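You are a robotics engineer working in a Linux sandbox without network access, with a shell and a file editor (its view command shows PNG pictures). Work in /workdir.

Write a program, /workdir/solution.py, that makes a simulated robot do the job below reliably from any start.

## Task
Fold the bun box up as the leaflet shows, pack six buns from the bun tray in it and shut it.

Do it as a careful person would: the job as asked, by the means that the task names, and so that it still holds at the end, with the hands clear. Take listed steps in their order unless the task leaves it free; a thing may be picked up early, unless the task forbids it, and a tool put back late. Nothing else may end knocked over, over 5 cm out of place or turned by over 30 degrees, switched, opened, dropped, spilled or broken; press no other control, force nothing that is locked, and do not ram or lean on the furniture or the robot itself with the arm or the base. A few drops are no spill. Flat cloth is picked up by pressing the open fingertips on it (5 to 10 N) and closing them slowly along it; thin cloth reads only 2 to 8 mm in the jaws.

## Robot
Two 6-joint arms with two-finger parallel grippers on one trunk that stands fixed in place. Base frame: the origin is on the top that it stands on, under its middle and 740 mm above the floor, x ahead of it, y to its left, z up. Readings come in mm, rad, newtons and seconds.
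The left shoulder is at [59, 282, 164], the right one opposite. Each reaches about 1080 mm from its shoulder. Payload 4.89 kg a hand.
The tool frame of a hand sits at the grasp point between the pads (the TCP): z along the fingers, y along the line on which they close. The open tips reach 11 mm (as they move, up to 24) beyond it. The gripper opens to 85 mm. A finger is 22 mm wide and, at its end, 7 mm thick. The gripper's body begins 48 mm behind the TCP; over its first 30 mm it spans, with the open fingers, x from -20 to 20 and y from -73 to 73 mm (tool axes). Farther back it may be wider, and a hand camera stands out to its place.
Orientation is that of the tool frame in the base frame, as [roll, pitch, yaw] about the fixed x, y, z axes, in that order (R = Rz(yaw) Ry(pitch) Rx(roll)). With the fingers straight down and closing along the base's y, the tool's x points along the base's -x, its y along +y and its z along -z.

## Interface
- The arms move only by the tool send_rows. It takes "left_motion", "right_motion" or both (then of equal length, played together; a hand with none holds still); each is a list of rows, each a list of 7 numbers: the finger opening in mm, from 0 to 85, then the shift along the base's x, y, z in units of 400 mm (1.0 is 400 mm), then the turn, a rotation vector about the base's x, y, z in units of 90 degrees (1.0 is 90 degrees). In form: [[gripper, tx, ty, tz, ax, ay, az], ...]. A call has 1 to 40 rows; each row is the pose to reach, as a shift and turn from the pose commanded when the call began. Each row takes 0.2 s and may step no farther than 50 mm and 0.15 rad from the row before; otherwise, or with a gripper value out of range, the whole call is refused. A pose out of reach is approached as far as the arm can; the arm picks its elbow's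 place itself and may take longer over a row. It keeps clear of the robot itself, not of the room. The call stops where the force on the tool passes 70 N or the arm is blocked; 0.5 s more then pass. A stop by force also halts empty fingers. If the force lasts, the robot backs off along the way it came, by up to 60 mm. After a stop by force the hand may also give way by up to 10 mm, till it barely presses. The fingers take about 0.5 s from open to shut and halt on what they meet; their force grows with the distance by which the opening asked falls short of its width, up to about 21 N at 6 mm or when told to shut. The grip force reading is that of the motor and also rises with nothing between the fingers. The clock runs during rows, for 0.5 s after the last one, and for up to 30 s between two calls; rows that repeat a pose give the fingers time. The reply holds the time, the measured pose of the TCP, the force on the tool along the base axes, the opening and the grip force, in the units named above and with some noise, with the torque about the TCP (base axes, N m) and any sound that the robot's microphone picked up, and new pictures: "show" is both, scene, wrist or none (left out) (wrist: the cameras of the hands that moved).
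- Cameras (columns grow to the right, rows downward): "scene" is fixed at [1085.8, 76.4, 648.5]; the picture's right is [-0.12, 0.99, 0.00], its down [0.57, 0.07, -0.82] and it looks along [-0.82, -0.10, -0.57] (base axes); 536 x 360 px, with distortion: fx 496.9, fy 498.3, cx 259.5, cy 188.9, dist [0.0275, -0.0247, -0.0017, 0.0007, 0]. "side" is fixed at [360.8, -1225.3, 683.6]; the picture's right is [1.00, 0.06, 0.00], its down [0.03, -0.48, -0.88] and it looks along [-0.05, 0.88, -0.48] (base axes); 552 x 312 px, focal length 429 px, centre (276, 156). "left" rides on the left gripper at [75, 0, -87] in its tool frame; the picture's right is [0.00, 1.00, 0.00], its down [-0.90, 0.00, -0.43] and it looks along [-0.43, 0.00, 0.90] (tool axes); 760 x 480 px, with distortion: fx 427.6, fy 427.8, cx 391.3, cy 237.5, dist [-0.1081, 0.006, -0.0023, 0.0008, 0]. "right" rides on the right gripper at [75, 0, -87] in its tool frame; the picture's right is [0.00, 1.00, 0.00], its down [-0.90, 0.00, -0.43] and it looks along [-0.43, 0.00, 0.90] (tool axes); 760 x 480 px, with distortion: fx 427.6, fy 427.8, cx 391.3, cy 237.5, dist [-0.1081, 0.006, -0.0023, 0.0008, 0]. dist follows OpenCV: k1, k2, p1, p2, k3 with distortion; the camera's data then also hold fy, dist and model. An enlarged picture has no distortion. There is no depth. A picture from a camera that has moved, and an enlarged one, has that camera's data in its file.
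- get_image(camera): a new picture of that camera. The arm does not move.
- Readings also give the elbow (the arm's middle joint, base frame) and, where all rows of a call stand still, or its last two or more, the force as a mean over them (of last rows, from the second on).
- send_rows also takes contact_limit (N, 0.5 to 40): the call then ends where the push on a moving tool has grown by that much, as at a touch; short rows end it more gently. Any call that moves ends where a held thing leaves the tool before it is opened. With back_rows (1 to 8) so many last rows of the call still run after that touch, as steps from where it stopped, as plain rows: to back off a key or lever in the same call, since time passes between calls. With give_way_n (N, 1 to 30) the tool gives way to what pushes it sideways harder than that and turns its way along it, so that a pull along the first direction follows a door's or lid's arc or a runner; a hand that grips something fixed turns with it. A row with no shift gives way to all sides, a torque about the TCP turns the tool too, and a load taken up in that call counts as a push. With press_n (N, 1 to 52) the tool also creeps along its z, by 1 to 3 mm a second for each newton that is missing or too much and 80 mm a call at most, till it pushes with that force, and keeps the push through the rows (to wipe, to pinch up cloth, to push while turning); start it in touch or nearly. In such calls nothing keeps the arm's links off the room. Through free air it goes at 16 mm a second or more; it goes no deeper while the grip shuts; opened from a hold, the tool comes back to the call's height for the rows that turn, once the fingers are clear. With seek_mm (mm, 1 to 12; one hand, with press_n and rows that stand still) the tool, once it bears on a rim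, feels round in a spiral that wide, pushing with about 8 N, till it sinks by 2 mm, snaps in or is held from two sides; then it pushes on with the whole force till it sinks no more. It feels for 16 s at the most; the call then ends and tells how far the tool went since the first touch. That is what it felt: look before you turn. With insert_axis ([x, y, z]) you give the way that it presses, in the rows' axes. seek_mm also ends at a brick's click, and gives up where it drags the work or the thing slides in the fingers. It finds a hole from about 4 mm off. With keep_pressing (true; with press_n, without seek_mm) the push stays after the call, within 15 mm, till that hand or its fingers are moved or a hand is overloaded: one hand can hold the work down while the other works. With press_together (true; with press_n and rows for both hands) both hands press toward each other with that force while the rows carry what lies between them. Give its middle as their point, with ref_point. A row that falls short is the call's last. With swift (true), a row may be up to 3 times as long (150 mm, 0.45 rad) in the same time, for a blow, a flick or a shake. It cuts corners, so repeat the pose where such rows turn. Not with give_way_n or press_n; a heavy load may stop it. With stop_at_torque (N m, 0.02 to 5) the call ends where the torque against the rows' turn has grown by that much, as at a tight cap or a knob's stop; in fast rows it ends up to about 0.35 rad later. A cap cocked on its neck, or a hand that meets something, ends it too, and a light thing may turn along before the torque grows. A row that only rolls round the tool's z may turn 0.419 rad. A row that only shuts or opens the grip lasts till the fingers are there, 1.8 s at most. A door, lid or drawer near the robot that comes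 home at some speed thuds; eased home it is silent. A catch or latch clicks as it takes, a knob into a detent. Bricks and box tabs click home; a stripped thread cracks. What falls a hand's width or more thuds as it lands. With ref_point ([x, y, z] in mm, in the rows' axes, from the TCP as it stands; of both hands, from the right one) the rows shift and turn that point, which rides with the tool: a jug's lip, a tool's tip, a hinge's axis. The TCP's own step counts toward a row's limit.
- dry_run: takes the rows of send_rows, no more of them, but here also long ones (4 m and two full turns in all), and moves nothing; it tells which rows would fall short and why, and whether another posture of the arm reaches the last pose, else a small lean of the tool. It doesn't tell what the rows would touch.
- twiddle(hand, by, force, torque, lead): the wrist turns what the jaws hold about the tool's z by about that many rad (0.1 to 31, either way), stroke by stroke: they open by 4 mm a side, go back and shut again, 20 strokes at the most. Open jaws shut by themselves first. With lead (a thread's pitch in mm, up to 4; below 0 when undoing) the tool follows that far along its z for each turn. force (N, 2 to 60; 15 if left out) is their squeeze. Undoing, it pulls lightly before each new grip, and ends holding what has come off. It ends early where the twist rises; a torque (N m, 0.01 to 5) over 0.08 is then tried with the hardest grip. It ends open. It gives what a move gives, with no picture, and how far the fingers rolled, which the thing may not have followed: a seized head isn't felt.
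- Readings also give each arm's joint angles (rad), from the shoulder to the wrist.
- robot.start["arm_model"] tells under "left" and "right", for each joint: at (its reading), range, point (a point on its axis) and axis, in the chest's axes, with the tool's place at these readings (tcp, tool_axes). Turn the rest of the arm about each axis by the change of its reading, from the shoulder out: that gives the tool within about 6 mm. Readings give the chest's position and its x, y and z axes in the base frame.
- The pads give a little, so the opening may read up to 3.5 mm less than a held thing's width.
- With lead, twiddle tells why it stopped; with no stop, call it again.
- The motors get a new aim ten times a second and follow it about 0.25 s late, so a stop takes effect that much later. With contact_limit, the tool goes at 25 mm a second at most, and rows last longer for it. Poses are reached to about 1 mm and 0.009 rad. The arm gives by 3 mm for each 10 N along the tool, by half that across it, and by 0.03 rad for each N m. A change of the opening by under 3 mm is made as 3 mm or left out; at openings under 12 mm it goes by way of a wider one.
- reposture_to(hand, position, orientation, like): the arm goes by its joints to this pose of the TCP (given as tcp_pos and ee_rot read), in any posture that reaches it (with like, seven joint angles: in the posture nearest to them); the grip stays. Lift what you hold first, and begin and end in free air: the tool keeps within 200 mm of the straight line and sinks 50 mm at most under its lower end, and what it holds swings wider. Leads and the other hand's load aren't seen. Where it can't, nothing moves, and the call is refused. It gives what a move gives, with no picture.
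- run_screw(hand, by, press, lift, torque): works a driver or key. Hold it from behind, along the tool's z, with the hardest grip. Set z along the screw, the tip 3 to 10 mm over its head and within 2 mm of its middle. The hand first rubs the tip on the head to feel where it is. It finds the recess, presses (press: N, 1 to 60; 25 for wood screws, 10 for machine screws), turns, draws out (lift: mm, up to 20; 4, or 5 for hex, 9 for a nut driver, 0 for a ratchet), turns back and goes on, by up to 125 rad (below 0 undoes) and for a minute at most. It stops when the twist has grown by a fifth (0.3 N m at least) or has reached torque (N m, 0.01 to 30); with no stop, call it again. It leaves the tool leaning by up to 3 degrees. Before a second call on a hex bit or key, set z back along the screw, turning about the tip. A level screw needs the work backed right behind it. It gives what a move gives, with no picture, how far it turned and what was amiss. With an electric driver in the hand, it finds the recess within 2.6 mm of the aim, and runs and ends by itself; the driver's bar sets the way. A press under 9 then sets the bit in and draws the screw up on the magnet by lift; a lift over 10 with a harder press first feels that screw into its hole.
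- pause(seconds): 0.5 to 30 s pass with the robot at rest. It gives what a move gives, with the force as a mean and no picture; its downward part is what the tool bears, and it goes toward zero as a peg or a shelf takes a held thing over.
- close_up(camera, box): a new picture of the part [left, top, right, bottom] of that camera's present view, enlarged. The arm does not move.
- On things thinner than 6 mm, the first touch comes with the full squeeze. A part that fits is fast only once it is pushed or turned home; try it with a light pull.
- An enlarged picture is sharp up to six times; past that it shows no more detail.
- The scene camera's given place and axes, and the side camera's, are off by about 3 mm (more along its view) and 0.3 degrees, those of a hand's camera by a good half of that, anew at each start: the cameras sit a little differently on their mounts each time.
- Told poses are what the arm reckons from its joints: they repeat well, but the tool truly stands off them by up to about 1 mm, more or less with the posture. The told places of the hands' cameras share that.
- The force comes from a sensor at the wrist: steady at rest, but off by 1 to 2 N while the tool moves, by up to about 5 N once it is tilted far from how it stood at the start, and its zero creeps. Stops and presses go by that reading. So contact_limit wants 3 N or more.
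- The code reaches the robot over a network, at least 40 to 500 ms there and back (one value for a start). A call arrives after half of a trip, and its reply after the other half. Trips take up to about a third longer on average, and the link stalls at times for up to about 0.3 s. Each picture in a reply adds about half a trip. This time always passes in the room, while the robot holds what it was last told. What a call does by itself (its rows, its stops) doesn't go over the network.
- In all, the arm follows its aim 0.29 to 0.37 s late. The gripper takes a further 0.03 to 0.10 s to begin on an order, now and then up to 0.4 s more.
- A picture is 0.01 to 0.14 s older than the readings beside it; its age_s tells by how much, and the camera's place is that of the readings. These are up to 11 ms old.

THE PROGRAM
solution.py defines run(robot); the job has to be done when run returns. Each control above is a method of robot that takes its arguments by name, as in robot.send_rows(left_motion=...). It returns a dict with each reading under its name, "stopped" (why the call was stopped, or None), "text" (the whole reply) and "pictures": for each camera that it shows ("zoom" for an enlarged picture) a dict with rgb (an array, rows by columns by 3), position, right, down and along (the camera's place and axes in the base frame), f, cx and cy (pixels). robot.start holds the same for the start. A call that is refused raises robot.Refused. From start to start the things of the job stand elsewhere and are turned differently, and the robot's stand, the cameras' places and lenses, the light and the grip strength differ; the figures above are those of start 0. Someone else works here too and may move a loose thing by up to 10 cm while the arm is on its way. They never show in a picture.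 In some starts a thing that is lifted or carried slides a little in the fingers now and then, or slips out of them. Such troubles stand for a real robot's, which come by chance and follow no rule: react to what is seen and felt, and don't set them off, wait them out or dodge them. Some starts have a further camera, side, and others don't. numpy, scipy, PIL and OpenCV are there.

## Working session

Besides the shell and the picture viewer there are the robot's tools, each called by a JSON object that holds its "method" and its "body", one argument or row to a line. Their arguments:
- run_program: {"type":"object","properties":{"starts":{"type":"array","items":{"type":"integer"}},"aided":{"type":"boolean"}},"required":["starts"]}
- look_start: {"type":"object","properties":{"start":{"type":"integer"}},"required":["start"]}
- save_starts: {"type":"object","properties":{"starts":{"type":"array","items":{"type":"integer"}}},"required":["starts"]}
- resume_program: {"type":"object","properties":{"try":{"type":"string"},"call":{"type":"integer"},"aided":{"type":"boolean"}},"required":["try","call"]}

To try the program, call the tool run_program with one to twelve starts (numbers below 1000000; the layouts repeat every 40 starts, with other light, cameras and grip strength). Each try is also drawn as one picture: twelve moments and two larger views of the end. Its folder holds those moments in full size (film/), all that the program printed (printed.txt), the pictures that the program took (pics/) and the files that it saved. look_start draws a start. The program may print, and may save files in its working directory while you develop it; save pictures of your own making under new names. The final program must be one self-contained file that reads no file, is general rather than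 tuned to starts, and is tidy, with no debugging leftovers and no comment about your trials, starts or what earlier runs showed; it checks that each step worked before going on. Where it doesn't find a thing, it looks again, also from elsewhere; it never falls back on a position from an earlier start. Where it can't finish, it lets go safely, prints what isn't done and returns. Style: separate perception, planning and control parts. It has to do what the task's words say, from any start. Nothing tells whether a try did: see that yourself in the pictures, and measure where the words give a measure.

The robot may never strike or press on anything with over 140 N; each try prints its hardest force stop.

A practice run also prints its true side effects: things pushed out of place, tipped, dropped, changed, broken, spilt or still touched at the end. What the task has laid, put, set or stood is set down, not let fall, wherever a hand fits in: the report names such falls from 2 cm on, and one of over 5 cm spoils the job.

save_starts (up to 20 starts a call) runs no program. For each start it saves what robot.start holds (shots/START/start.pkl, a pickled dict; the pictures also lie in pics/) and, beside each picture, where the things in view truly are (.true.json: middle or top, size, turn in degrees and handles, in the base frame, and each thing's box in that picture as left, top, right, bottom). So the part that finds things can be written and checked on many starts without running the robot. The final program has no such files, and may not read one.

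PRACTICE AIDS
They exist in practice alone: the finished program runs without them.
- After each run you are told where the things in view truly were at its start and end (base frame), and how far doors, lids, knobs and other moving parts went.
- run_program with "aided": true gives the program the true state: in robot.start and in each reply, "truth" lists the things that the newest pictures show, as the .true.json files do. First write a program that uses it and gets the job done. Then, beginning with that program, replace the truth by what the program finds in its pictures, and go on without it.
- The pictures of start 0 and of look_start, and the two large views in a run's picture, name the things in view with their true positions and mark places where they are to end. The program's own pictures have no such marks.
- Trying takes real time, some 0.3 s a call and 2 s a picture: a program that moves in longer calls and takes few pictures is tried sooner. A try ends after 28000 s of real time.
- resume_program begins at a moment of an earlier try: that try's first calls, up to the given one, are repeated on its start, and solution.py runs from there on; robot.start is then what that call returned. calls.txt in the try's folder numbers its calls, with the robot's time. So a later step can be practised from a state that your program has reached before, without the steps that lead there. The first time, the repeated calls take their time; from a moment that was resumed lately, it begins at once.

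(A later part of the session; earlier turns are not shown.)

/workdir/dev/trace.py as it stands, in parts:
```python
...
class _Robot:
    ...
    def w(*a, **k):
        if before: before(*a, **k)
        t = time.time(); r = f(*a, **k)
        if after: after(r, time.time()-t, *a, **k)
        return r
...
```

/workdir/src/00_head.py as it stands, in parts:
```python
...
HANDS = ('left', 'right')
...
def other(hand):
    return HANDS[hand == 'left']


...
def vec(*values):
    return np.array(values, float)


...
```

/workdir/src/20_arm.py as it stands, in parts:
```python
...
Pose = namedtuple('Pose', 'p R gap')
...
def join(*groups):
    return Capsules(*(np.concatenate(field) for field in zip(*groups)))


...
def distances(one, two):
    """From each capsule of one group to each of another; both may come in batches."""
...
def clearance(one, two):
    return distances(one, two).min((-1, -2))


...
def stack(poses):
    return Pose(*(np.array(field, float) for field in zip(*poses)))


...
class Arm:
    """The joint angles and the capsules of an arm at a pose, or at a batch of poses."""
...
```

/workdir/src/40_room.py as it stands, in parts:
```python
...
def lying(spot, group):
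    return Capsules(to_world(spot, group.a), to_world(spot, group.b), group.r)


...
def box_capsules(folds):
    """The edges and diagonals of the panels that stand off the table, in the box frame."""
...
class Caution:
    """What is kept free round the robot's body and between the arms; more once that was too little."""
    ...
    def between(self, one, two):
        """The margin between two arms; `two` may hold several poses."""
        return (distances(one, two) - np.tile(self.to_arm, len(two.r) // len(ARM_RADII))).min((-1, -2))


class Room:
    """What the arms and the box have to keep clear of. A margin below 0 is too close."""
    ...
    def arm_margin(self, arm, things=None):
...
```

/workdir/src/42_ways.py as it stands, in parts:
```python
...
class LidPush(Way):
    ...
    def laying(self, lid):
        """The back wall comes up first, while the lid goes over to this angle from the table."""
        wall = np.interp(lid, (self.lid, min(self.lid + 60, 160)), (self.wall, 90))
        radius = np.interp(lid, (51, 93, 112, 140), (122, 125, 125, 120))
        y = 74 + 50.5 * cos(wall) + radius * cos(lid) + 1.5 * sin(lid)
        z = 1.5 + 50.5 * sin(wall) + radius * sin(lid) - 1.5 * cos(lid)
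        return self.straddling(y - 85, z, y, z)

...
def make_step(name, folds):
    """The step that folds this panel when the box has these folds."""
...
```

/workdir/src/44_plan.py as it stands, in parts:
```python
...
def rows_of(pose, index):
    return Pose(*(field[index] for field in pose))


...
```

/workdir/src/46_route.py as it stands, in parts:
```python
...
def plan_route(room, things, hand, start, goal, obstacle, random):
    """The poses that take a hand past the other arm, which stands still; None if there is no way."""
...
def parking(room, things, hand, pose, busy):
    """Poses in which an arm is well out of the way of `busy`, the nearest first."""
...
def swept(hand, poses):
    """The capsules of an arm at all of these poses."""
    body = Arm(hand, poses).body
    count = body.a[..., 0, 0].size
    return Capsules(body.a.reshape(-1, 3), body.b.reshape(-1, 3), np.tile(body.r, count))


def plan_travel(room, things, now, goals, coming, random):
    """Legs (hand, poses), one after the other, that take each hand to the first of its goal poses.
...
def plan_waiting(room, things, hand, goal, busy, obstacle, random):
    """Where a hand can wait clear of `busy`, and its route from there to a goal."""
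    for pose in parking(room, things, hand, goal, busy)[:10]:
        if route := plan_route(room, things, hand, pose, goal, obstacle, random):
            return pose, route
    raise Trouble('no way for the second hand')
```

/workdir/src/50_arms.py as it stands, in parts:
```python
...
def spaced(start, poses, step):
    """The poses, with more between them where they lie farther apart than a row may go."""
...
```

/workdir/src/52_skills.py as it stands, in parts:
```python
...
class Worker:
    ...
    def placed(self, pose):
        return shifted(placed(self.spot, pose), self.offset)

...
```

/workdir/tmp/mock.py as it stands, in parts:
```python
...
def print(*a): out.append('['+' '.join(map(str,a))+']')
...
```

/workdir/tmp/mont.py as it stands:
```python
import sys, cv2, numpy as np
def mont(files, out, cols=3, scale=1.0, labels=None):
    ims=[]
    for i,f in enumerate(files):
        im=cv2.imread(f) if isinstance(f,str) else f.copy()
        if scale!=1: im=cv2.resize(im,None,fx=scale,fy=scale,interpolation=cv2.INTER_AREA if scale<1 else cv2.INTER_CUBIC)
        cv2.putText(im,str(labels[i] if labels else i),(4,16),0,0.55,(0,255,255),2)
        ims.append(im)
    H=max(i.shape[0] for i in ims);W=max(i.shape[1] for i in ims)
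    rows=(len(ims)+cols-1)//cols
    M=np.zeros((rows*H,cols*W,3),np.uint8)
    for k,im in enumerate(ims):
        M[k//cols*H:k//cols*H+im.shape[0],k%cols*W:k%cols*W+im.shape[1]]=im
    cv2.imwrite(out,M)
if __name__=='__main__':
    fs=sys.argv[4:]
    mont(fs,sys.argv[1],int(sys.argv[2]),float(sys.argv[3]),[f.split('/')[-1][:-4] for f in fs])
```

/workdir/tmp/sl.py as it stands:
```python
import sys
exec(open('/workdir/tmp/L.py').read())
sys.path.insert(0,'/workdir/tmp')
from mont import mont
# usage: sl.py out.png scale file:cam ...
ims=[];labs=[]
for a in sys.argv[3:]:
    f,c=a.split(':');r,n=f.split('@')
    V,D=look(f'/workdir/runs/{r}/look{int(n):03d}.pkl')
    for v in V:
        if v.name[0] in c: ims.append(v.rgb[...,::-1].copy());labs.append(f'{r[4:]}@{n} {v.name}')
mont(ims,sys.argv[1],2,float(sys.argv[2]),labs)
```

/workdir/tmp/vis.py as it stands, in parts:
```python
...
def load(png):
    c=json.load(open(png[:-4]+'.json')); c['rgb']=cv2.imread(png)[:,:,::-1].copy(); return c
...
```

View /workdir/runs/065_start394/film.png

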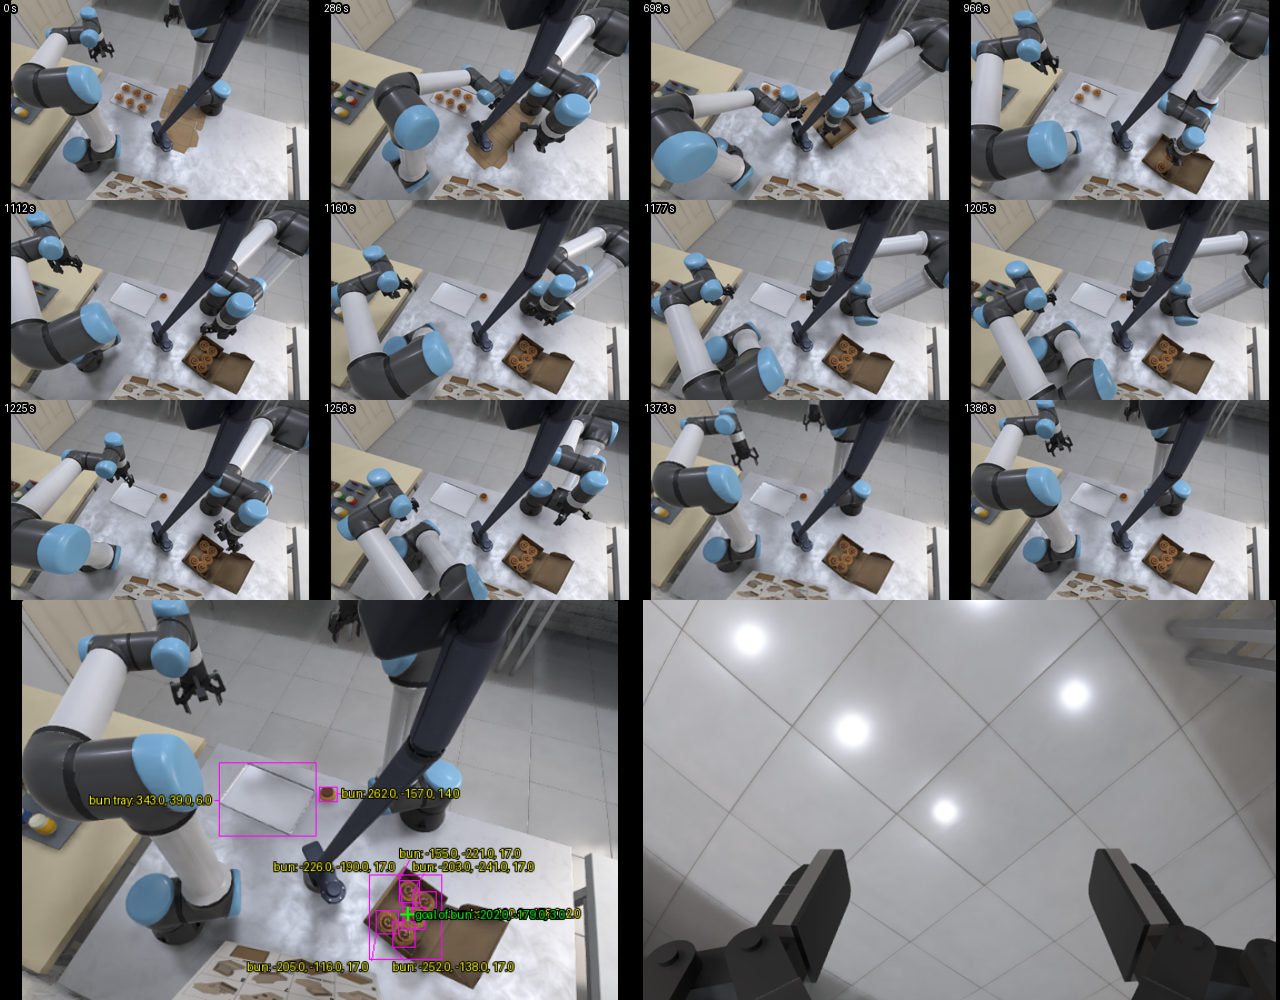

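```bash
cd /workdir; python3 - <<'E'
import pickle,glob
for f in sorted(glob.glob('runs/065_start394/look*.pkl'))[-40:]:
    d=pickle.load(open(f,'rb'))
    if 556<d['call']<610: print(f[-7:-4],d['call'],list(d['pics']))
E
cat tmp/L.py; cat src/30_view.py | sed -n 1,110p
```

```text
068 583 ['right', 'left', 'scene']
069 588 ['right', 'left', 'scene']
070 593 ['left', 'right', 'scene']
071 598 ['left', 'right', 'scene']
072 603 ['right', 'left', 'scene']
073 608 ['right', 'left', 'scene']
exec(open('/workdir/tmp/P.py').read())
def look(f):
    D=pickle.load(open(f,'rb'));A={h:Arm(h,Pose(*D['poses'][h])).body for h in HANDS};V=[]
    for c,p in D['pics'].items():
        p={**p,'rgb':cv2.imdecode(p['rgb'],1)}
        B=join(MAST,*PEDESTAL.values(),*[some(A[h],np.r_[:WRIST,HAND+3:13]) if h==c else A[h] for h in HANDS])
        v=View(p,B,1.5 if c in HANDS else 4);v.name=c;K=np.diag([*v.focal,1]);K[:2,2]=v.centre
        v.rgb=cv2.undistort(p['rgb'],K,vec(*p['dist'])) if p.get('dist') is not None else p['rgb'];V.append(v)
    return V,D
# ---------------------------------------------------------------- perception

CARD_TINT = vec(0.17, 0.26)  # log(red / green) and log(green / blue) of the card; a bun has twice that


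class View:
    """A picture without distortion. `brown` is 0 on grey things, 1 on card and about 2 on a bun."""

    def __init__(self, picture, blockers, error):
        self.origin = vec(*picture['position'])
        self.axes = np.column_stack([picture[key] for key in ('right', 'down', 'along')])
        self.focal = vec(picture['f'], picture.get('fy', picture['f']))
        self.centre = vec(picture['cx'], picture['cy'])
        self.blockers, self.error = blockers, error
        rgb = np.float32(picture['rgb'])
        if picture.get('dist') is not None:
            K = np.diag([*self.focal, 1])
            K[:2, 2] = self.centre
            rgb = cv2.undistort(rgb, K, vec(*picture['dist']))
        self.size = vec(*rgb.shape[1::-1])
        logs = np.log(cv2.GaussianBlur(rgb, (0, 0), 0.7) + 6)
        self.light = logs.mean(2)
        tint = logs[..., :2] - logs[..., 1:]
        lit = tint[self.light >= min(np.log(70), np.percentile(self.light, 95))]
        low, high = np.percentile(lit.sum(1), (10, 35))
        tint -= np.median(lit[(lit.sum(1) >= low) & (lit.sum(1) <= high)], 0)
        self.brown = np.float32(np.minimum(tint.sum(2) / CARD_TINT.sum(),
                                           tint[..., 0] / CARD_TINT[0] + 0.4))

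    def project(self, points, mount=None):
        """Pixels of points; mount shifts and turns the camera in its own axes."""
        p = (points - self.origin) @ self.axes
        if mount is not None:
            p = p - mount[:3] - np.cross(np.radians(mount[3:]), p - mount[:3])
        return p[..., :2] / np.maximum(p[..., 2:], 10) * self.focal + self.centre

    def frames(self, pixels):
        return ((pixels > 3) & (pixels < self.size - 4)).all(-1)

    def sees(self, points):
        """Which points are in the picture and not hidden by the robot."""
        seen = self.frames(self.project(points)) & ((points - self.origin) @ self.axes[:, 2] > 30)
        ends = points[seen][:, None]
        rays = Capsules(ends * 0 + self.origin, ends, vec(0))
        seen[seen] = clearance(rays, self.blockers) > 4
        return seen

    def uncovered(self):
        """An image that is 1 where the robot is not in the picture."""
        pixels = np.stack(np.meshgrid(*(np.arange(4, size, 8) for size in self.size)), -1)
        ends = self.origin + 2000 * np.dstack([(pixels - self.centre) / self.focal,
                                               np.ones(pixels.shape[:2])]) @ self.axes.T
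        rays = Capsules(0 * ends[..., None, :] + self.origin, ends[..., None, :], vec(0))
        return cv2.resize(np.uint8(clearance(rays, self.blockers) > 4), self.brown.shape[::-1])

    def from_above(self, image, height, step):
        """An image as it lies on a level plane, and where it shows that plane."""
        seen = np.uint8(self.sees(table_grid(height, 10)))
        pixels = self.project(table_grid(height, step))
        seen = cv2.resize(cv2.erode(seen, None), pixels.shape[1::-1]) > 0
        return sample(image, pixels), seen & self.frames(pixels)


TABLE_LOW, TABLE_HIGH = vec(-500, -800), vec(900, 800)


def table_grid(height, step):
    """Points over the robot's surroundings, indexed by x and y."""
    x, y = np.meshgrid(*(np.arange(low + step / 2, high, step)
                         for low, high in zip(TABLE_LOW, TABLE_HIGH)), indexing='ij')
    return np.stack([x, y, 0 * x + height], -1)


def sample(image, pixels):
    pixels = np.float32(np.clip(pixels, -9, 9999))
    return cv2.remap(image, pixels[..., 0], pixels[..., 1], cv2.INTER_LINEAR,
                     borderMode=cv2.BORDER_REPLICATE)


def box_solids(spot, folds):
    """The corners of each panel."""
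    return [to_world(spot, np.vstack([on_panel(frame, PANELS[name].outline, level)
                                      for level in (0, CARD)]))
            for name, frame in panel_frames(folds).items()]


def filled(shape, clouds):
    mask = np.zeros(shape, np.uint8)
    for cloud in clouds:
        hull = cv2.convexHull(np.int32(np.clip(cloud, -5000, 5000) * 8))
        cv2.fillConvexPoly(mask, hull, 1, shift=3)
    return mask


def search_box(views, folds, near=(200, 0)):
    """The spot at which the box's shape covers the card in the views best."""
    step, half = 5, 90
    maps = []
    for view in views:
        brown, seen = view.from_above(view.brown, CARD, step)
        maps.append(np.float32(np.clip(1 - 2.5 * abs(brown - 1), -1, 1) * seen))
    best = (-np.inf, None)
    for yaw in range(0, 360, 5):
        solids, score = box_solids((*near, yaw), folds), 0
        for view, card in zip(views, maps):
            eye = view.origin
            shadows = [eye + (s - eye) * (eye[2] - CARD) / np.maximum(eye[2] - s[:, 2:], 40)
                       for s in solids]
            inside = filled((2 * half + 1,) * 2, [(s[:, 1::-1] - near[::-1]) / step + half
                                                  for s in shadows])
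```

```bash
cd /workdir; python3 tmp/sl.py tmp/a.png 0.8 065_start394@70:lr 065_start394@72:rl 065_start394@71:rs
```

```text
(no output)
```

View /workdir/tmp/a.png

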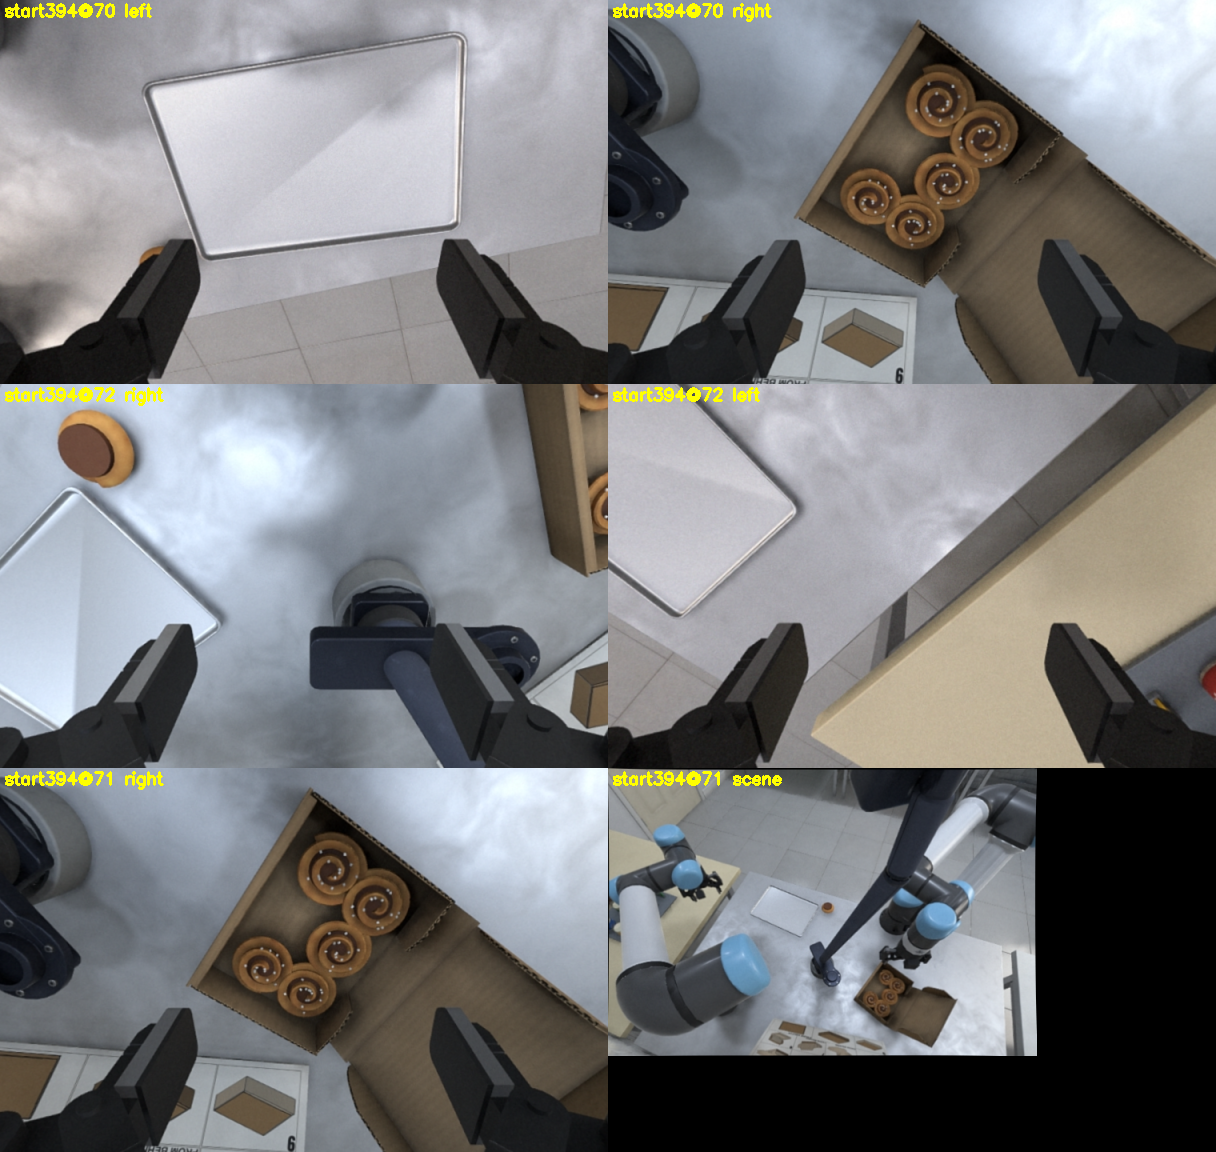

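```bash
cd /workdir; F='fit \[|travel'; echo 362; ./lg 065_start362 322 329 | grep -v -E "$F"| cut -c1-170;  ./lg 065_start362 383 400 | grep -v -E "$F"| cut -c1-170; ./lg 065_start362 433 494 | grep -v -E 'fit \[' | cut -c1-200; echo 366;  ./lg 065_start366 326 356 | grep -v -E "$F"| cut -c1-170
```

```text
362
322 lower l 5 [291.5 188.6 57.8] F [0.0,1.0,0.3] g 70.3 0.0 
323 ease_down l 12 [292.2 189.3 33.2] F [-0.1,0.5,0.8] g 70.3 0.1 
324 grip l 3 [291.6 188.3 33.4] F [-0.7,0.6,0.7] g 47.2 0.0 
328 Trying again: the jaws did not get the bun.
329 grip l 3 [291.6 188.3 33.4] F [-0.5,0.9,0.9] g 59.2 0.0 
383 grip l 3 [-0.4 31.7 35.8] F [0.2,-0.3,1.1] g 57.1 0.0 
384 lift l 5 [-0.2 31.7 130.] F [-0.5,0.0,0.4] g 57.1 0.0 
384 PLAN bun left cost 11 lean 0 None [447.8 -110. 82.]
387 BUNS 3 of 0 [([341.0,289.0],[]),([265.0,329.0],[]),([223.0,251.0],[])]
388 lower l 5 [381.1 157.8 58.5] F [-0.3,-0.1,1.1] g 70.3 0.0 
389 ease_down l 13 [381.1 157.6 34.1] F [-0.1,-0.2,0.7] g 70.3 0.1 
390 grip l 3 [381.1 157.4 33.6] F [0.0,0.4,1.7] g 47.5 1.6 
391 lift l 4 [381. 157.8 50.7] F [0.2,0.5,-0.2] g 46.8 0.0 r3: the held thing left the tool 
399 Trying again: the left hand: r3: the held thing left the tool; the commanded pose is now the measured one.
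400 grip r 3 [-307.5 -37.7 220.2] F [-0.5,-0.2,-0.1] g 85.2 0.1 
433 lift l 5 [-57.9 -22.8 130.1] F [-0.4,0.6,-0.2] g 57.6 0.0 
433 PLAN bun right cost 12 lean 0 None [448.1 -110. 82.]
435 travel l 12 [284.3 -7.3 220.3] F [0.7,-0.1,0.5] g 57.6 0.2 
437 travel r 21 [-351.8 -101.1 188.] F [-0.6,0.1,-0.1] g 70.3 0.1 
439 travel r 40 [62.8 264.3 245.1] F [-0.9,-0.5,-0.8] g 70.3 0.0 
441 travel r 21 [268.4 266.9 151.6] F [-0.2,-0.6,-0.2] g 70.3 0.1 
443 travel r 8 [327. 272.3 125.2] F [0.0,-0.8,-0.1] g 70.3 0.1 
444 BUNS 2 of 0 [([225.0,251.0],[]),([265.0,329.0],[])]
445 lower r 5 [328.1 268.8 57.8] F [-0.2,-0.1,0.1] g 70.3 0.2 
446 ease_down r 12 [328. 268.9 33.7] F [-0.3,-0.3,0.4] g 70.3 0.0 
447 grip r 3 [327.9 268.7 34.2] F [-0.3,-0.3,1.3] g 48.0 1.6 
448 lift r 4 [327.8 268.7 100.2] F [-0.2,0.0,-0.8] g 46.8 0.0 r4: the held thing left the tool 
456 Trying again: the right hand: r4: the held thing left the tool; the commanded pose is now the measured one.
457 grip l 3 [284.2 -7.3 220.3] F [0.6,0.3,0.5] g 69.6 0.0 
458 grip r 3 [327.8 268.8 100.2] F [-0.3,0.0,-0.8] g 58.8 0.0 
459 lift r 3 [327.6 269. 129.8] F [-0.3,0.0,-0.8] g 58.8 0.0 
464 travel l 14 [35.2 27.6 241.6] F [0.1,0.0,1.2] g 85.2 0.1 
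465 DRY right hand would fall short: row 1,2,3,4,5,6,7,8,9,10,11,12 (row 1: the arm would meet the other arm; short by 36.0 mm and 0.017 rad; another posture of the arm reaches the last pose)
465 LEARN the arm would meet the other arm (right hand)
465 nearest (np.int64(3),np.int64(5)) 2
466 DRY right hand would fall short: row 1,2,3,4,5,6,7,8,9,10,11,12 (row 1: the arm would meet the other arm; short by 36.0 mm and 0.017 rad; another posture of the arm reaches the last pose)
466 LEARN the arm would meet the other arm (right hand)
466 nearest (np.int64(3),np.int64(5)) 2
467 DRY right hand would fall short: row 1,2,3,4,5,6,7,8,9,10,11,12 (row 1: the arm would meet the other arm; short by 36.0 mm and 0.017 rad; another posture of the arm reaches the last pose)
467 LEARN the arm would meet the other arm (right hand)
467 nearest (np.int64(3),np.int64(5)) 2
468 DRY right hand would fall short: row 1,2,3,4,5,6,7,8,9,10,11,12,13,14,15,16,17,18,19,20,21,22,23,24,25,26,27,28,29,30,31,32,33,34,35,36,37,38,39,40 (row 1: the arm would meet the other arm; short 
468 LEARN the arm would meet the other arm (right hand)
468 nearest (np.int64(3),np.int64(5)) 4
469 DRY right hand would fall short: row 1,2,3,4,5,6,7,8,9,10,11,12,13,14,15,16,17,18,19,20,21,22,23,24,25,26,27,28,29,30,31,32 (row 1: the arm would meet the other arm; short by 38.0 mm and 0.035 rad
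469 LEARN the arm would meet the other arm (right hand)
469 nearest (np.int64(3),np.int64(5)) 3
470 DRY right hand would fall short: row 1,2,3,4,5,6,7,8,9,10,11,12,13,14,15,16,17,18,19,20,21,22,23,24,25,26,27,28,29,30,31,32,33,34,35,36,37,38,39,40 (row 1: the arm would meet the other arm; short 
470 LEARN the arm would meet the other arm (right hand)
470 nearest (np.int64(3),np.int64(5)) 0
471 DRY right hand would fall short: row 1,2,3,4,5,6,7,8,9,10,11,12,13,14,15,16,17,18,19,20,21,22,23,24,25,26,27,28,29,30,31,32,33 (row 1: the arm would meet the other arm; short by 37.0 mm and 0.035 
471 LEARN the arm would meet the other arm (right hand)
471 nearest (np.int64(3),np.int64(5)) 3
472 DRY right hand would fall short: row 1,2,3,4,5,6,7,8,9,10,11,12 (row 1: the arm would meet the other arm; short by 36.0 mm and 0.017 rad; another posture of the arm reaches the last pose)
472 LEARN the arm would meet the other arm (right hand)
472 nearest (np.int64(3),np.int64(5)) 2
474 travel l 10 [283.6 -7.2 330.7] F [-0.1,0.0,-0.7] g 85.2 0.0 
476 travel r 28 [-97.4 245.1 166.6] F [-0.4,-0.4,-0.4] g 84.8 0.0 
478 travel r 32 [-16.5 -41.8 239.9] F [0.0,-0.4,-0.1] g 84.8 0.2 
481 BUNS 4 of 0 [([427.0,-51.0],[]),([463.0,-171.0],[]),([417.0,-109.0],[]),([411.0,-163.0],[])]
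483 travel l 9 [357.1 215.1 238.9] F [-0.2,0.1,0.8] g 85.2 0.1 
486 BUNS 2 of 0 [([263.0,327.0],[]),([223.0,251.0],[])]
486 PLANNED 2 True cost 133 5s
486 PLAN bun right cost 8 lean 0 None [447.3 -111.3 82.1]
488 travel l 20 [169.9 686.4 330.4] F [-0.1,-0.4,0.5] g 85.2 0.1 
490 travel r 16 [327.8 272.7 124.7] F [0.2,-0.2,0.3] g 70.0 0.0 
491 BUNS 2 of 0 [([225.0,253.0],[]),([267.0,329.0],[])]
492 lower r 5 [329.8 269.7 58.8] F [0.0,-0.2,0.0] g 70.0 0.1 
493 ease_down r 13 [330.3 270.2 33.5] F [-0.1,-0.2,0.4] g 70.0 0.0 
494 grip r 3 [330.4 270.4 34.2] F [0.1,-0.2,1.9] g 47.5 1.7 
366
328 BUNS 2 of 0 [([319.0,281.0],[]),([235.0,253.0],[])]
329 lower l 5 [354.4 34.9 57.5] F [-0.1,0.4,-0.1] g 70.4 0.0 
330 ease_down l 12 [354.3 34.9 33.7] F [0.5,-0.3,0.2] g 70.4 0.0 
331 grip l 3 [354.3 34.9 33.6] F [0.3,-0.1,0.1] g 47.2 0.1 
335 Trying again: the jaws did not get the bun.
336 grip l 3 [354.3 34.9 33.5] F [0.0,-0.3,0.2] g 59.2 0.1 
337 lift l 5 [355. 35.3 130.2] F [0.0,-0.3,-0.8] g 59.2 0.1 
345 BUNS 3 of 0 [([365.0,-125.0],[]),([357.0,-69.0],[]),([351.0,-13.0],[])]
350 BUNS 3 of 0 [([149.0,227.0],[]),([307.0,211.0],[]),([233.0,251.0],[])]
350 PLANNED 3 True cost 123 3s
350 PLAN bun left cost 0 lean 0 None [390.5 -66.9 95.8]
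355 BUNS 2 of 0 [([309.0,211.0],[]),([153.0,227.0],[])]
356 lower l 5 [284.3 52. 58.] F [0.3,0.1,0.3] g 70.4 0.1 
```

```bash
cd /workdir; F='fit \[|travel'; echo 377; ./lg 065_start377 357 396 | grep -v -E "$F"| cut -c1-170;  echo 395; ./lg 065_start395 391 430 | grep -v -E "$F"| cut -c1-170; echo 396; ./lg 065_start396 308 350 | grep -v -E "$F"| cut -c1-170;./lg 065_start396 425 500 | grep -v -E 'fit \[' | cut -c1-250
```

```text
377
357 lift l 5 [0.2 31.9 129.3] F [0.4,-0.4,-0.6] g 57.3 0.1 
357 PLAN bun right cost 33 lean 0 None [352.9 -76.8 98.4]
362 BUNS 1 of 0 [([143.0,255.0],[])]
363 lower r 5 [357. 163.5 57.9] F [0.3,-0.2,0.5] g 70.4 0.0 
364 ease_down r 13 [357.2 163.3 34.3] F [0.3,0.0,0.2] g 70.4 0.1 
365 grip r 3 [357.2 163.3 34.3] F [0.2,0.1,0.3] g 47.2 0.0 
369 Trying again: the jaws did not get the bun.
370 grip r 3 [357.2 163.3 34.3] F [0.1,0.1,0.4] g 59.2 0.1 
371 lift r 5 [357.6 163.1 129.8] F [0.2,-0.2,-0.2] g 59.2 0.1 
384 BUNS 3 of 0 [([315.0,-21.0],[]),([329.0,-131.0],[]),([321.0,-77.0],[])]
389 BUNS 3 of 0 [([59.0,285.0],[]),([29.0,201.0],[]),([133.0,173.0],[])]
389 PLANNED 3 True cost 208 2s
389 PLAN bun left cost 42 lean 0 None [355.4 -75.1 98.]
394 BUNS 2 of 0 [([29.0,201.0],[]),([133.0,173.0],[])]
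395 lower l 5 [276.6 185.9 58.4] F [0.9,0.2,-0.1] g 70.0 0.1 
396 ease_down l 13 [276.7 185.7 33.2] F [0.6,-0.2,0.0] g 70.0 0.0 
395
391 lift l 5 [58.4 -23.4 130.1] F [-0.6,0.8,-0.2] g 57.6 0.0 
391 PLAN bun right cost 61 lean 0 None [357.3 -72. 104.1]
396 BUNS 1 of 0 [([199.0,283.0],[])]
397 lower r 5 [386.3 64. 58.3] F [-0.1,0.5,0.1] g 69.9 0.0 
398 ease_down r 13 [385.9 64.9 33.6] F [0.2,0.3,0.2] g 69.9 0.1 
399 grip r 3 [385.9 64.9 33.6] F [0.2,0.3,0.3] g 47.2 0.0 
403 Trying again: the jaws did not get the bun.
404 grip r 3 [385.9 64.9 33.6] F [0.2,0.2,0.1] g 59.1 0.1 
405 lift r 5 [385.6 64.8 129.7] F [-0.1,0.8,-0.1] g 59.1 0.0 
418 BUNS 5 of 0 [([325.0,-83.0],[]),([309.0,-27.0],[]),([363.0,-15.0],[]),([339.0,-137.0],[]),([393.0,-125.0],[])]
423 BUNS 2 of 0 [([247.0,233.0],[]),([323.0,-77.0],[])]
423 PLANNED 2 True cost 183 2s
423 PLAN bun left cost 55 lean 0 None [355.2 -75.3 104.6]
428 BUNS 1 of 0 [([251.0,237.0],[])]
429 lower l 5 [328. 21.8 58.] F [-0.7,0.6,0.8] g 70.5 0.2 
430 ease_down l 13 [328.2 22.4 34.3] F [-0.4,0.7,1.0] g 70.5 0.2 
396
308 rather 0.81
308 PLAN bun left cost 5 lean 0 None [338.4 -60.5 107.4]
311 BUNS 2 of 0 [([267.0,191.0],[]),([179.0,183.0],[])]
312 lower l 5 [262.5 -5.7 58.2] F [-0.7,0.2,-1.3] g 70.3 0.1 
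313 ease_down l 13 [262.3 -5.9 42.8] F [-0.9,0.0,-1.0] g 70.3 0.2 r11: TOUCH 
313 Trying again: a finger came down on something.
314 grip l 3 [262.3 -5.9 42.8] F [-0.9,0.0,-1.3] g 82.3 0.0 
315 lift l 5 [263. -5.3 130.3] F [-1.0,0.4,-1.6] g 82.3 0.1 
323 BUNS 0 of 0 []
328 BUNS 5 of 0 [([169.0,271.0],[]),([271.0,221.0],[]),([257.0,277.0],[]),([179.0,183.0],[]),([87.0,175.0],[])]
333 BUNS 5 of 0 [([89.0,173.0],[]),([259.0,277.0],[]),([271.0,221.0],[]),([179.0,183.0],[]),([169.0,271.0],[])]
338 BUNS 2 of 0 [([91.0,173.0],[]),([181.0,181.0],[])]
347 BUNS 0 of 0 []
347 PLANNED 3 True cost 146 2s
347 PLAN bun left cost 8 lean 0 None [339.3 -61.4 107.3]
350 BUNS 3 of 0 [([271.0,221.0],[]),([181.0,183.0],[]),([259.0,279.0],[])]
425 travel r 11 [57.9 -23.1 104.5] F [0.1,-0.3,-1.5] g 47.5 1.1 
429 lower r 5 [58.3 -22.3 49.4] F [1.1,0.5,-0.5] g 47.5 1.2 
430 ease_down r 13 [58.4 -23.2 34.1] F [0.9,-0.1,-0.6] g 47.5 1.3 
431 grip r 3 [58.4 -23.2 34.1] F [0.2,0.3,-0.7] g 57.6 0.1 
432 lift r 5 [58.6 -23.6 129.9] F [0.5,0.3,-1.0] g 57.6 0.1 
432 Trying again: no bun is within reach.
433 grip r 3 [58.2 -22.6 129.5] F [-0.5,0.6,-1.3] g 69.6 0.0 
438 travel r 6 [-33.5 -30.2 239.9] F [1.1,0.8,-0.6] g 85.2 0.0 
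441 BUNS 5 of 0 [([349.0,5.0],[]),([381.0,-109.0],[]),([295.0,-17.0],[]),([315.0,-69.0],[]),([327.0,-127.0],[])]
443 travel r 12 [305.9 32.6 239.8] F [0.8,-0.2,-0.1] g 85.2 0.1 
446 BUNS 1 of 0 [([83.0,261.0],[])]
446 PLANNED 2 True cost 145 2s
446 PLAN bun right cost 15 lean 0 None [341.1 -59.9 107.4]
448 travel r 12 [383.1 150.7 125.3] F [1.2,-0.2,-1.0] g 70.3 0.0 
449 BUNS 1 of 0 [([83.0,261.0],[])]
450 lower r 5 [383.3 149.9 57.9] F [1.4,0.1,-1.0] g 70.3 0.1 
451 ease_down r 13 [383. 150.5 33.5] F [0.1,0.3,-0.1] g 70.3 0.0 
452 grip r 3 [383. 150.5 33.3] F [0.3,-0.5,-0.4] g 47.5 1.8 r3: the held thing left the tool 
453 grip r 1 [383.2 150.5 34.1] F [1.2,0.0,-0.9] g 47.5 1.4 
454 lift r 4 [383.4 150.6 100.3] F [0.6,-0.2,-1.1] g 47.5 0.9 
456 travel r 16 [-0.2 -22.3 104.2] F [0.5,0.4,-1.1] g 47.5 1.4 
460 lower r 5 [0.5 -23.3 49.2] F [1.0,-0.2,-1.0] g 47.5 1.2 
461 ease_down r 13 [0.3 -23.4 34.5] F [1.7,0.1,0.0] g 47.5 1.4 
462 grip r 3 [0.3 -23.4 34.5] F [1.9,-0.3,0.3] g 57.1 0.1 
463 lift r 5 [0. -22.7 130.5] F [-0.4,0.1,-1.1] g 57.1 0.0 
465 travel r 5 [-33.7 -30.9 240.] F [0.4,-0.2,-0.6] g 85.2 0.1 
468 BUNS 6 of 0 [([349.0,5.0],[]),([295.0,-17.0],[]),([383.0,-109.0],[]),([329.0,-127.0],[]),([315.0,-71.0],[]),([365.0,-51.0],[])]
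468 CARRY left Pinch 0 [341.1 -59.9 107.4] [291.1 -59.9 92.4]
470 travel r 9 [-280.3 -124.1 219.9] F [0.7,0.0,-0.6] g 85.2 0.1 
472 travel l 25 [262.6 103.7 144.] F [-0.7,0.3,-0.7] g 36.4 0.1 
474 travel l 14 [-99. -0.3 125.1] F [-0.5,0.7,-1.4] g 36.4 0.0 
478 lower l 5 [-99.1 -0. 59.9] F [-0.8,0.4,-1.0] g 36.4 0.0 
479 grip l 3 [-99.1 -0. 60.] F [-0.5,0.0,-0.6] g 2.9 30.5 
480 carry l 6 [-80.5 71.8 60.2] F [-0.2,0.2,-1.4] g 2.9 30.6 
481 grip l 3 [-80.4 72. 60.2] F [-0.4,0.3,-1.1] g 36.0 0.1 
482 lift l 4 [-80.7 72.2 125.4] F [-1.2,0.5,-1.3] g 36.0 0.1 
485 PLAN lid left cost 129 lean 0 (array([0. ,137.1,61.8]),30) [291.1 -59.9 92.4]
487 travel l 15 [0.3 170. 264.6] F [-0.5,0.3,-1.1] g 85.2 0.1 
489 travel r 40 [-61.6 204.7 268.] F [1.2,-0.6,-0.6] g 0.0 0.0 r40: the force on the tool passed its limit at 86 N (the readings are from after the stop) (hand on the other arm) 
489 Trying again: the right hand: r40: the force on the tool passed its limit at 86 N (the readings are from after the stop) (hand on the other arm); the commanded pose is now the measured one.
492 PLANNED 1 True cost 37 0s
492 PLAN lid left cost 37 lean 0 (array([0. ,137.1,61.8]),30) [292.1 -59.6 92.4]
494 travel r 35 [-58.1 -195.2 325.7] F [0.4,0.8,0.2] g 0.0 0.1 
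496 travel r 7 [-120. -195.4 330.9] F [0.7,0.0,-0.1] g 0.0 0.0 
498 travel l 20 [1.6 175.8 264.1] F [-1.1,0.3,-1.2] g 85.2 0.0 
500 travel l 8 [0.2 171.5 264.8] F [-1.1,0.0,-1.2] g 85.2 0.1 
```

```bash
cd /workdir; grep -h "STATE {'call': 468" runs/065_start396/log.txt | cut -c1-900; cat > tmp/r396.py <<'E'
import sys,glob,pickle,re
for f in sorted(glob.glob('/workdir/src/*.py')): exec(compile(open(f).read(),f,'exec'),globals())
np.set_printoptions(precision=0,suppress=True,linewidth=200)
d='/workdir/runs/065_start396/'
S=eval(re.search(r"STATE (\{'call': 468.*)",open(d+'log.txt').read())[1])
D={}
for f in sorted(glob.glob(d+'look*.pkl')):
    x=pickle.load(open(f,'rb'));D[x['call']]=x
x=D[485];print([k for k in D if k>460])
edge,leaflet,tray,buns,home=S['room']
room=Room(vec(*edge),vec(*leaflet),vec(*tray),[],Caution())
print(room.swings)
now={h:Pose(*x['poses'][h]) for h in HANDS}
for h in HANDS:
    a=Arm(h,now[h]);print(h,now[h].p,'swing',a.swing,'roll',a.roll,'margin',room.arm_margin(a))
spot=vec(291.1,-59.9,92.4)
step=make_step('lid',S['folds'])
for work in step.works:
    goal=placed(spot,rows_of(work.poses,0));A=Arm('left',goal)
    print('left goal',goal.p,A.roll,'to right now',room.caution.between(A.body,Arm('right',now['right']).body))
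y=D[492]
for h in HANDS: print(h,y['poses'][h][0])
B={h:Arm(h,Pose(*y['poses'][h])).body for h in HANDS};print(distances(B['left'],B['right']))
E
python3 tmp/r396.py
```

```text
[468|866|1569] STATE {'call': 468, 'spot': [341.2, -59.6, 107.3], 'folds': {'right wall': 91.0, 'right front ear': 86.0, 'right back ear': 86.0, 'left wall': 91.0, 'left front ear': 86.0, 'left back ear': 86.0, 'front': 90.0, 'rim': 85.0, 'inner': 95.0, 'left wing': 92.0, 'right wing': 92.0, 'flap': 54.0, 'back': 44.0, 'lid': 9.0}, 'done': ['right wall', 'left wall', 'right front ear', 'left front ear', 'right back ear', 'left back ear', 'front', 'left wing', 'right wing', 'flap', 'back', 'buns'], 'filled': [0, 1, 2, 3, 4, 5], 'room': [[432.7, 1.3, 90.2], [-186.8, -148.4, 96.2], [174.0, 222.0, 96.0], [], [-186.8, -148.4, 96.2]], 'rest': {'left': [[503.0, 589.1, 292.3], [[-1.0, 0.0006, -0.0], [0.0006, 1.0, -0.0016], [-0.0, -0.0016, -1.0]], 85.0], 'right': [[472.9, 41.6, 238.9], [[-1.0, -0.0016, 0.002], [-0.0016, 1.0, 0.0006], [-0.002, 0.0006, -1.0]], 85.0]}}
[468, 477, 485, 492, 503, 528]
{'left': (np.float64(-144.91733378725593), np.float64(153.46756014247237)), 'right': (np.float64(-153.46756014247237), np.float64(144.91733378725593))}
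left [ 295. -159.  125.] swing -55.74446937854663 roll 58.12813980483821 margin 74.50333730862737
right [ 543. -290.  220.] swing -0.38556717893817927 roll 119.59474307421561 margin 86.37723499442455
left goal [121. -67. 265.] 159.53484366077518 to right now 40.157394
left goal [121. -67. 265.] -20.46515633922483 to right now 72.4644
left [101. -61. 260.]
right [  87. -129.  268.]
[[543. 567. 793. 732. 632. 589. 516. 487. 552. 469. 490. 457. 459.]
 [560. 584. 775. 697. 588. 541. 499. 482. 544. 472. 497. 468. 470.]
 [696. 716. 780. 703. 594. 548. 537. 541. 590. 534. 585. 566. 571.]
 [429. 448. 598. 361. 275. 196. 187. 216. 254. 229. 254. 243. 245.]
 [371. 388. 505. 330. 226. 171. 156. 173. 214. 175. 229. 206. 210.]
 [319. 327. 433. 235. 131.  81.  74. 116. 139. 123. 182. 158. 162.]
 [244. 263. 434. 235. 132.  81.  36.  37.  88.  43.  92.  67.  72.]
 [220. 240. 467. 280. 198. 146.  59.  42. 104.  40.  67.  53.  56.]
 [285. 304. 505. 313. 220. 165.  98.  91. 149.  94. 129. 111. 115.]
 [256. 273. 527. 282. 209. 144.  68.  68. 121.  88.  74.  80.  78.]
 [200. 221. 453. 313. 218. 192. 107.  75. 135.  59.  98.  69.  73.]
 [231. 249. 525. 299. 227. 171.  82.  65. 124.  74.  65.  67.  65.]
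 [191. 212. 474. 321. 232. 203. 108.  70. 135.  54.  83.  48.  51.]]
```

```bash
cd /workdir; cat >> tmp/r396.py <<'E'
print('-----')
folds=S['folds'];spot=vec(*x['spot']);spot=vec(291.5,-59.7,92.4)
things=join(room.things(),lying(spot,box_capsules(folds)))
laid={**folds,'back':90,'lid':70}
for work in step.works:
  for hold in step.holds:
    if abs(hold.cost)>0: continue
    for seed in range(2):
        rnd=np.random.default_rng(seed)
        try: waiting,route=plan_waiting(room,join(room.things(),lying(spot,box_capsules(laid))),'right',placed(spot,rows_of(hold.poses,0)),swept('left',placed(spot,work.poses)),Arm('left',placed(spot,work.laying(160))).body,rnd)
        except Trouble as e: print(e);continue
        legs=plan_travel(room,things,now,{'left':placed(spot,work.poses),'right':stack([waiting])},(),rnd)
        at=dict(now);o=[]
        for h,poses in legs:
            P=stack(spaced(at[h],poses,5));m=clearance(Arm(h,P).body,Arm(other(h),at[other(h)]).body)
            o.append((h,len(poses),poses[-1].p,round(float(m.min())),P.p[m.argmin()]));at[h]=poses[-1]
        print(work.flip,hold.poses.p[1],waiting.p,o)
E
python3 tmp/r396.py | sed -n '/-----/,$p'
```

```text
-----
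1 [  0. 137.  62.] [-209. -151.  330.] [('left', 7, array([310., -13., 220.]), 111, array([ 296., -155.,  128.])), ('right', 36, array([-209., -151.,  330.]), 99, array([ 200., -177.,  261.])), ('left', 19, array([121., -67., 265.]), 124, array([121., -67., 265.]))]
1 [  0. 137.  62.] [-209. -151.  330.] [('left', 7, array([310., -13., 220.]), 111, array([ 296., -155.,  128.])), ('right', 36, array([-209., -151.,  330.]), 99, array([ 200., -177.,  261.])), ('left', 19, array([121., -67., 265.]), 124, array([121., -67., 265.]))]
1 [  0. 137.  62.] [ 493. -170.  330.] [('left', 18, array([121., -67., 265.]), 53, array([ 176., -106.,  216.])), ('right', 36, array([ 493., -170.,  330.]), 73, array([ 543., -288.,  222.]))]
1 [  0. 137.  62.] [ 493. -170.  330.] [('left', 18, array([121., -67., 265.]), 53, array([ 176., -106.,  216.])), ('right', 36, array([ 493., -170.,  330.]), 73, array([ 543., -288.,  222.]))]
-1 [  0. 137.  62.] [ 389. -230.  330.] [('left', 15, array([121., -67., 265.]), 78, array([ 204., -121.,  193.])), ('right', 17, array([ 389., -230.,  330.]), 128, array([ 540., -288.,  222.]))]
-1 [  0. 137.  62.] [ 389. -230.  330.] [('left', 15, array([121., -67., 265.]), 78, array([ 204., -121.,  193.])), ('right', 17, array([ 389., -230.,  330.]), 128, array([ 540., -288.,  222.]))]
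-1 [  0. 137.  62.] [ 493. -170.  330.] [('left', 15, array([121., -67., 265.]), 78, array([ 204., -121.,  193.])), ('right', 36, array([ 493., -170.,  330.]), 127, array([ 543., -288.,  222.]))]
-1 [  0. 137.  62.] [ 493. -170.  330.] [('left', 15, array([121., -67., 265.]), 78, array([ 204., -121.,  193.])), ('right', 36, array([ 493., -170.,  330.]), 127, array([ 543., -288.,  222.]))]
```

```bash
cd /workdir; cat >> tmp/r396.py <<'E'
print('=====')
for spot in (vec(291.1,-59.9,92.4),vec(292.1,-59.6,92.4),vec(290,-59.6,92.4)):
  things=join(room.things(),lying(spot,box_capsules(folds)))
  work=step.works[1]
  for hold in step.holds:
    if abs(hold.cost)>0: continue
    goal=placed(spot,rows_of(hold.poses,0))
    for waiting in parking(room,join(room.things(),lying(spot,box_capsules(laid))),'right',goal,swept('left',placed(spot,work.poses)))[:4]:
        rnd=np.random.default_rng(0)
        legs=plan_travel(room,things,now,{'left':placed(spot,work.poses),'right':stack([waiting])},(),rnd)
        at=dict(now);o=[]
        for h,poses in legs:
            P=stack(spaced(at[h],poses,5));m=clearance(Arm(h,P).body,Arm(other(h),at[other(h)]).body)
            o.append((h,len(poses),round(float(m.min())),P.p[m.argmin()]));at[h]=poses[-1]
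        print(waiting.p,round(float(Arm('right',waiting).roll)),o)
E
python3 tmp/r396.py | sed -n '/=====/,$p'; sed -n '/^487/,/^490/p' runs/065_start396/calls.txt | cut -c1-600; ls runs/065_start396 | head -20
```

```text
=====
[-209. -151.  330.] 23 [('left', 7, 111, array([ 296., -155.,  128.])), ('right', 36, 99, array([ 200., -177.,  261.])), ('left', 16, 124, array([121., -67., 265.]))]
[-209. -151.  220.] 23 [('left', 7, 111, array([ 296., -155.,  128.])), ('right', 42, 103, array([ 196., -175.,  280.])), ('left', 16, 117, array([121., -67., 265.]))]
[ 389. -230.  330.] 23 [('left', 15, 78, array([ 204., -122.,  193.])), ('right', 17, 127, array([ 540., -288.,  222.]))]
[ 389. -230.  220.] 23 [('left', 15, 78, array([ 204., -122.,  193.])), ('right', 17, 127, array([ 540., -288.,  220.]))]
[ 493. -170.  330.] -120 [('left', 15, 78, array([ 204., -122.,  193.])), ('right', 36, 127, array([ 543., -288.,  222.]))]
[ 493. -170.  220.] -120 [('left', 15, 78, array([ 204., -122.,  193.])), ('right', 36, 127, array([ 542., -286.,  220.]))]
[-209. -151.  330.] -120 [('left', 7, 111, array([ 296., -155.,  128.])), ('right', 52, 84, array([ 207., -182.,  260.])), ('left', 16, 124, array([121., -67., 265.]))]
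[ 389. -230.  330.] -120 [('left', 15, 78, array([ 204., -122.,  193.])), ('right', 36, 127, array([ 541., -289.,  222.]))]
[ 389. -230.  330.] 23 [('left', 15, 78, array([ 204., -121.,  193.])), ('right', 17, 128, array([ 540., -288.,  222.]))]
[ 389. -230.  220.] 23 [('left', 15, 78, array([ 204., -121.,  193.])), ('right', 17, 128, array([ 540., -288.,  220.]))]
[-209. -151.  330.] 23 [('left', 7, 111, array([ 296., -155.,  128.])), ('right', 36, 99, array([ 200., -177.,  261.])), ('left', 16, 125, array([122., -67., 265.]))]
[-209. -151.  220.] 23 [('left', 7, 111, array([ 296., -155.,  128.])), ('right', 42, 103, array([ 196., -175.,  280.])), ('left', 16, 118, array([122., -67., 265.]))]
[ 493. -170.  330.] -120 [('left', 15, 78, array([ 204., -121.,  193.])), ('right', 36, 127, array([ 543., -288.,  222.]))]
[ 493. -170.  220.] -120 [('left', 15, 78, array([ 204., -121.,  193.])), ('right', 36, 127, array([ 542., -286.,  220.]))]
[-209. -151.  330.] -120 [('left', 7, 111, array([ 296., -155.,  128.])), ('right', 52, 84, array([ 207., -182.,  260.])), ('left', 16, 125, array([122., -67., 265.]))]
[ 389. -230.  330.] -120 [('left', 15, 78, array([ 204., -121.,  193.])), ('right', 36, 128, array([ 541., -289.,  222.]))]
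[-209. -151.  330.] 23 [('left', 7, 111, array([ 296., -155.,  128.])), ('right', 36, 99, array([ 200., -177.,  261.])), ('left', 16, 123, array([120., -67., 265.]))]
[ 389. -230.  330.] 23 [('left', 15, 78, array([ 203., -122.,  193.])), ('right', 17, 127, array([ 540., -288.,  222.]))]
[-209. -151.  220.] 23 [('left', 7, 111, array([ 296., -155.,  128.])), ('right', 42, 103, array([ 196., -175.,  280.])), ('left', 16, 117, array([120., -67., 265.]))]
[ 389. -230.  220.] 23 [('left', 15, 78, array([ 203., -122.,  193.])), ('right', 17, 127, array([ 540., -288.,  220.]))]
[ 493. -170.  330.] -120 [('left', 15, 78, array([ 203., -122.,  193.])), ('right', 36, 127, array([ 543., -288.,  222.]))]
[ 493. -170.  220.] -120 [('left', 15, 78, array([ 203., -122.,  193.])), ('right', 36, 127, array([ 542., -286.,  220.]))]
[ 389. -230.  330.] -120 [('left', 15, 78, array([ 203., -122.,  193.])), ('right', 36, 127, array([ 541., -289.,  222.]))]
[-209. -151.  330.] -120 [('left', 7, 111, array([ 296., -155.,  128.])), ('right', 52, 84, array([ 207., -182.,  260.])), ('left', 16, 123, array([120., -67., 265.]))]
487 898.2 s send_rows
488 898.4 s dry_run
489 906.8 s send_rows
490 907.0 s get_image
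calls.txt
film
film.png
log.txt
look001.pkl
look002.pkl
look003.pkl
look004.pkl
look005.pkl
look006.pkl
look007.pkl
look008.pkl
look009.pkl
look010.pkl
look011.pkl
look012.pkl
look013.pkl
look014.pkl
look015.pkl
look016.pkl
```

```bash
cd /workdir; sed -i "/print('-----')/,\$d" tmp/r396.py; cat >> tmp/r396.py <<'E'
print('=====')
folds=S['folds'];spot=vec(291.1,-59.9,92.4)
things=join(room.things(),lying(spot,box_capsules(folds)))
laid={**folds,'back':90,'lid':70}
work=step.works[1]
left=placed(spot,rows_of(work.poses,0));ob=Arm('left',left).body
for hold in step.holds:
    if abs(hold.cost)>0: continue
    goal=placed(spot,rows_of(hold.poses,0))
    for waiting in [w for w in parking(room,join(room.things(),lying(spot,box_capsules(laid))),'right',goal,swept('left',placed(spot,work.poses)))[:10] if w.p[0]<0][:1]:
      for seed in range(14):
        poses=plan_route(room,things,'right',now['right'],waiting,ob,np.random.default_rng(seed))
        if not poses: continue
        P=stack(spaced(now['right'],poses,5));M=distances(Arm('right',P).body,ob);m=M.min((1,2));Q=stack(poses);mq=room.caution.between(Arm('right',Q).body,ob)
        print(seed,waiting.p,len(poses),'dense',m.min().round(),P.p[m.argmin()],np.unravel_index(M[m.argmin()].argmin(),(13,13)),'rows',mq.min().round(),mq.argmin(),Q.p[39:40])
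E
python3 tmp/r396.py | sed -n '/=====/,$p'
```

```text
=====
```

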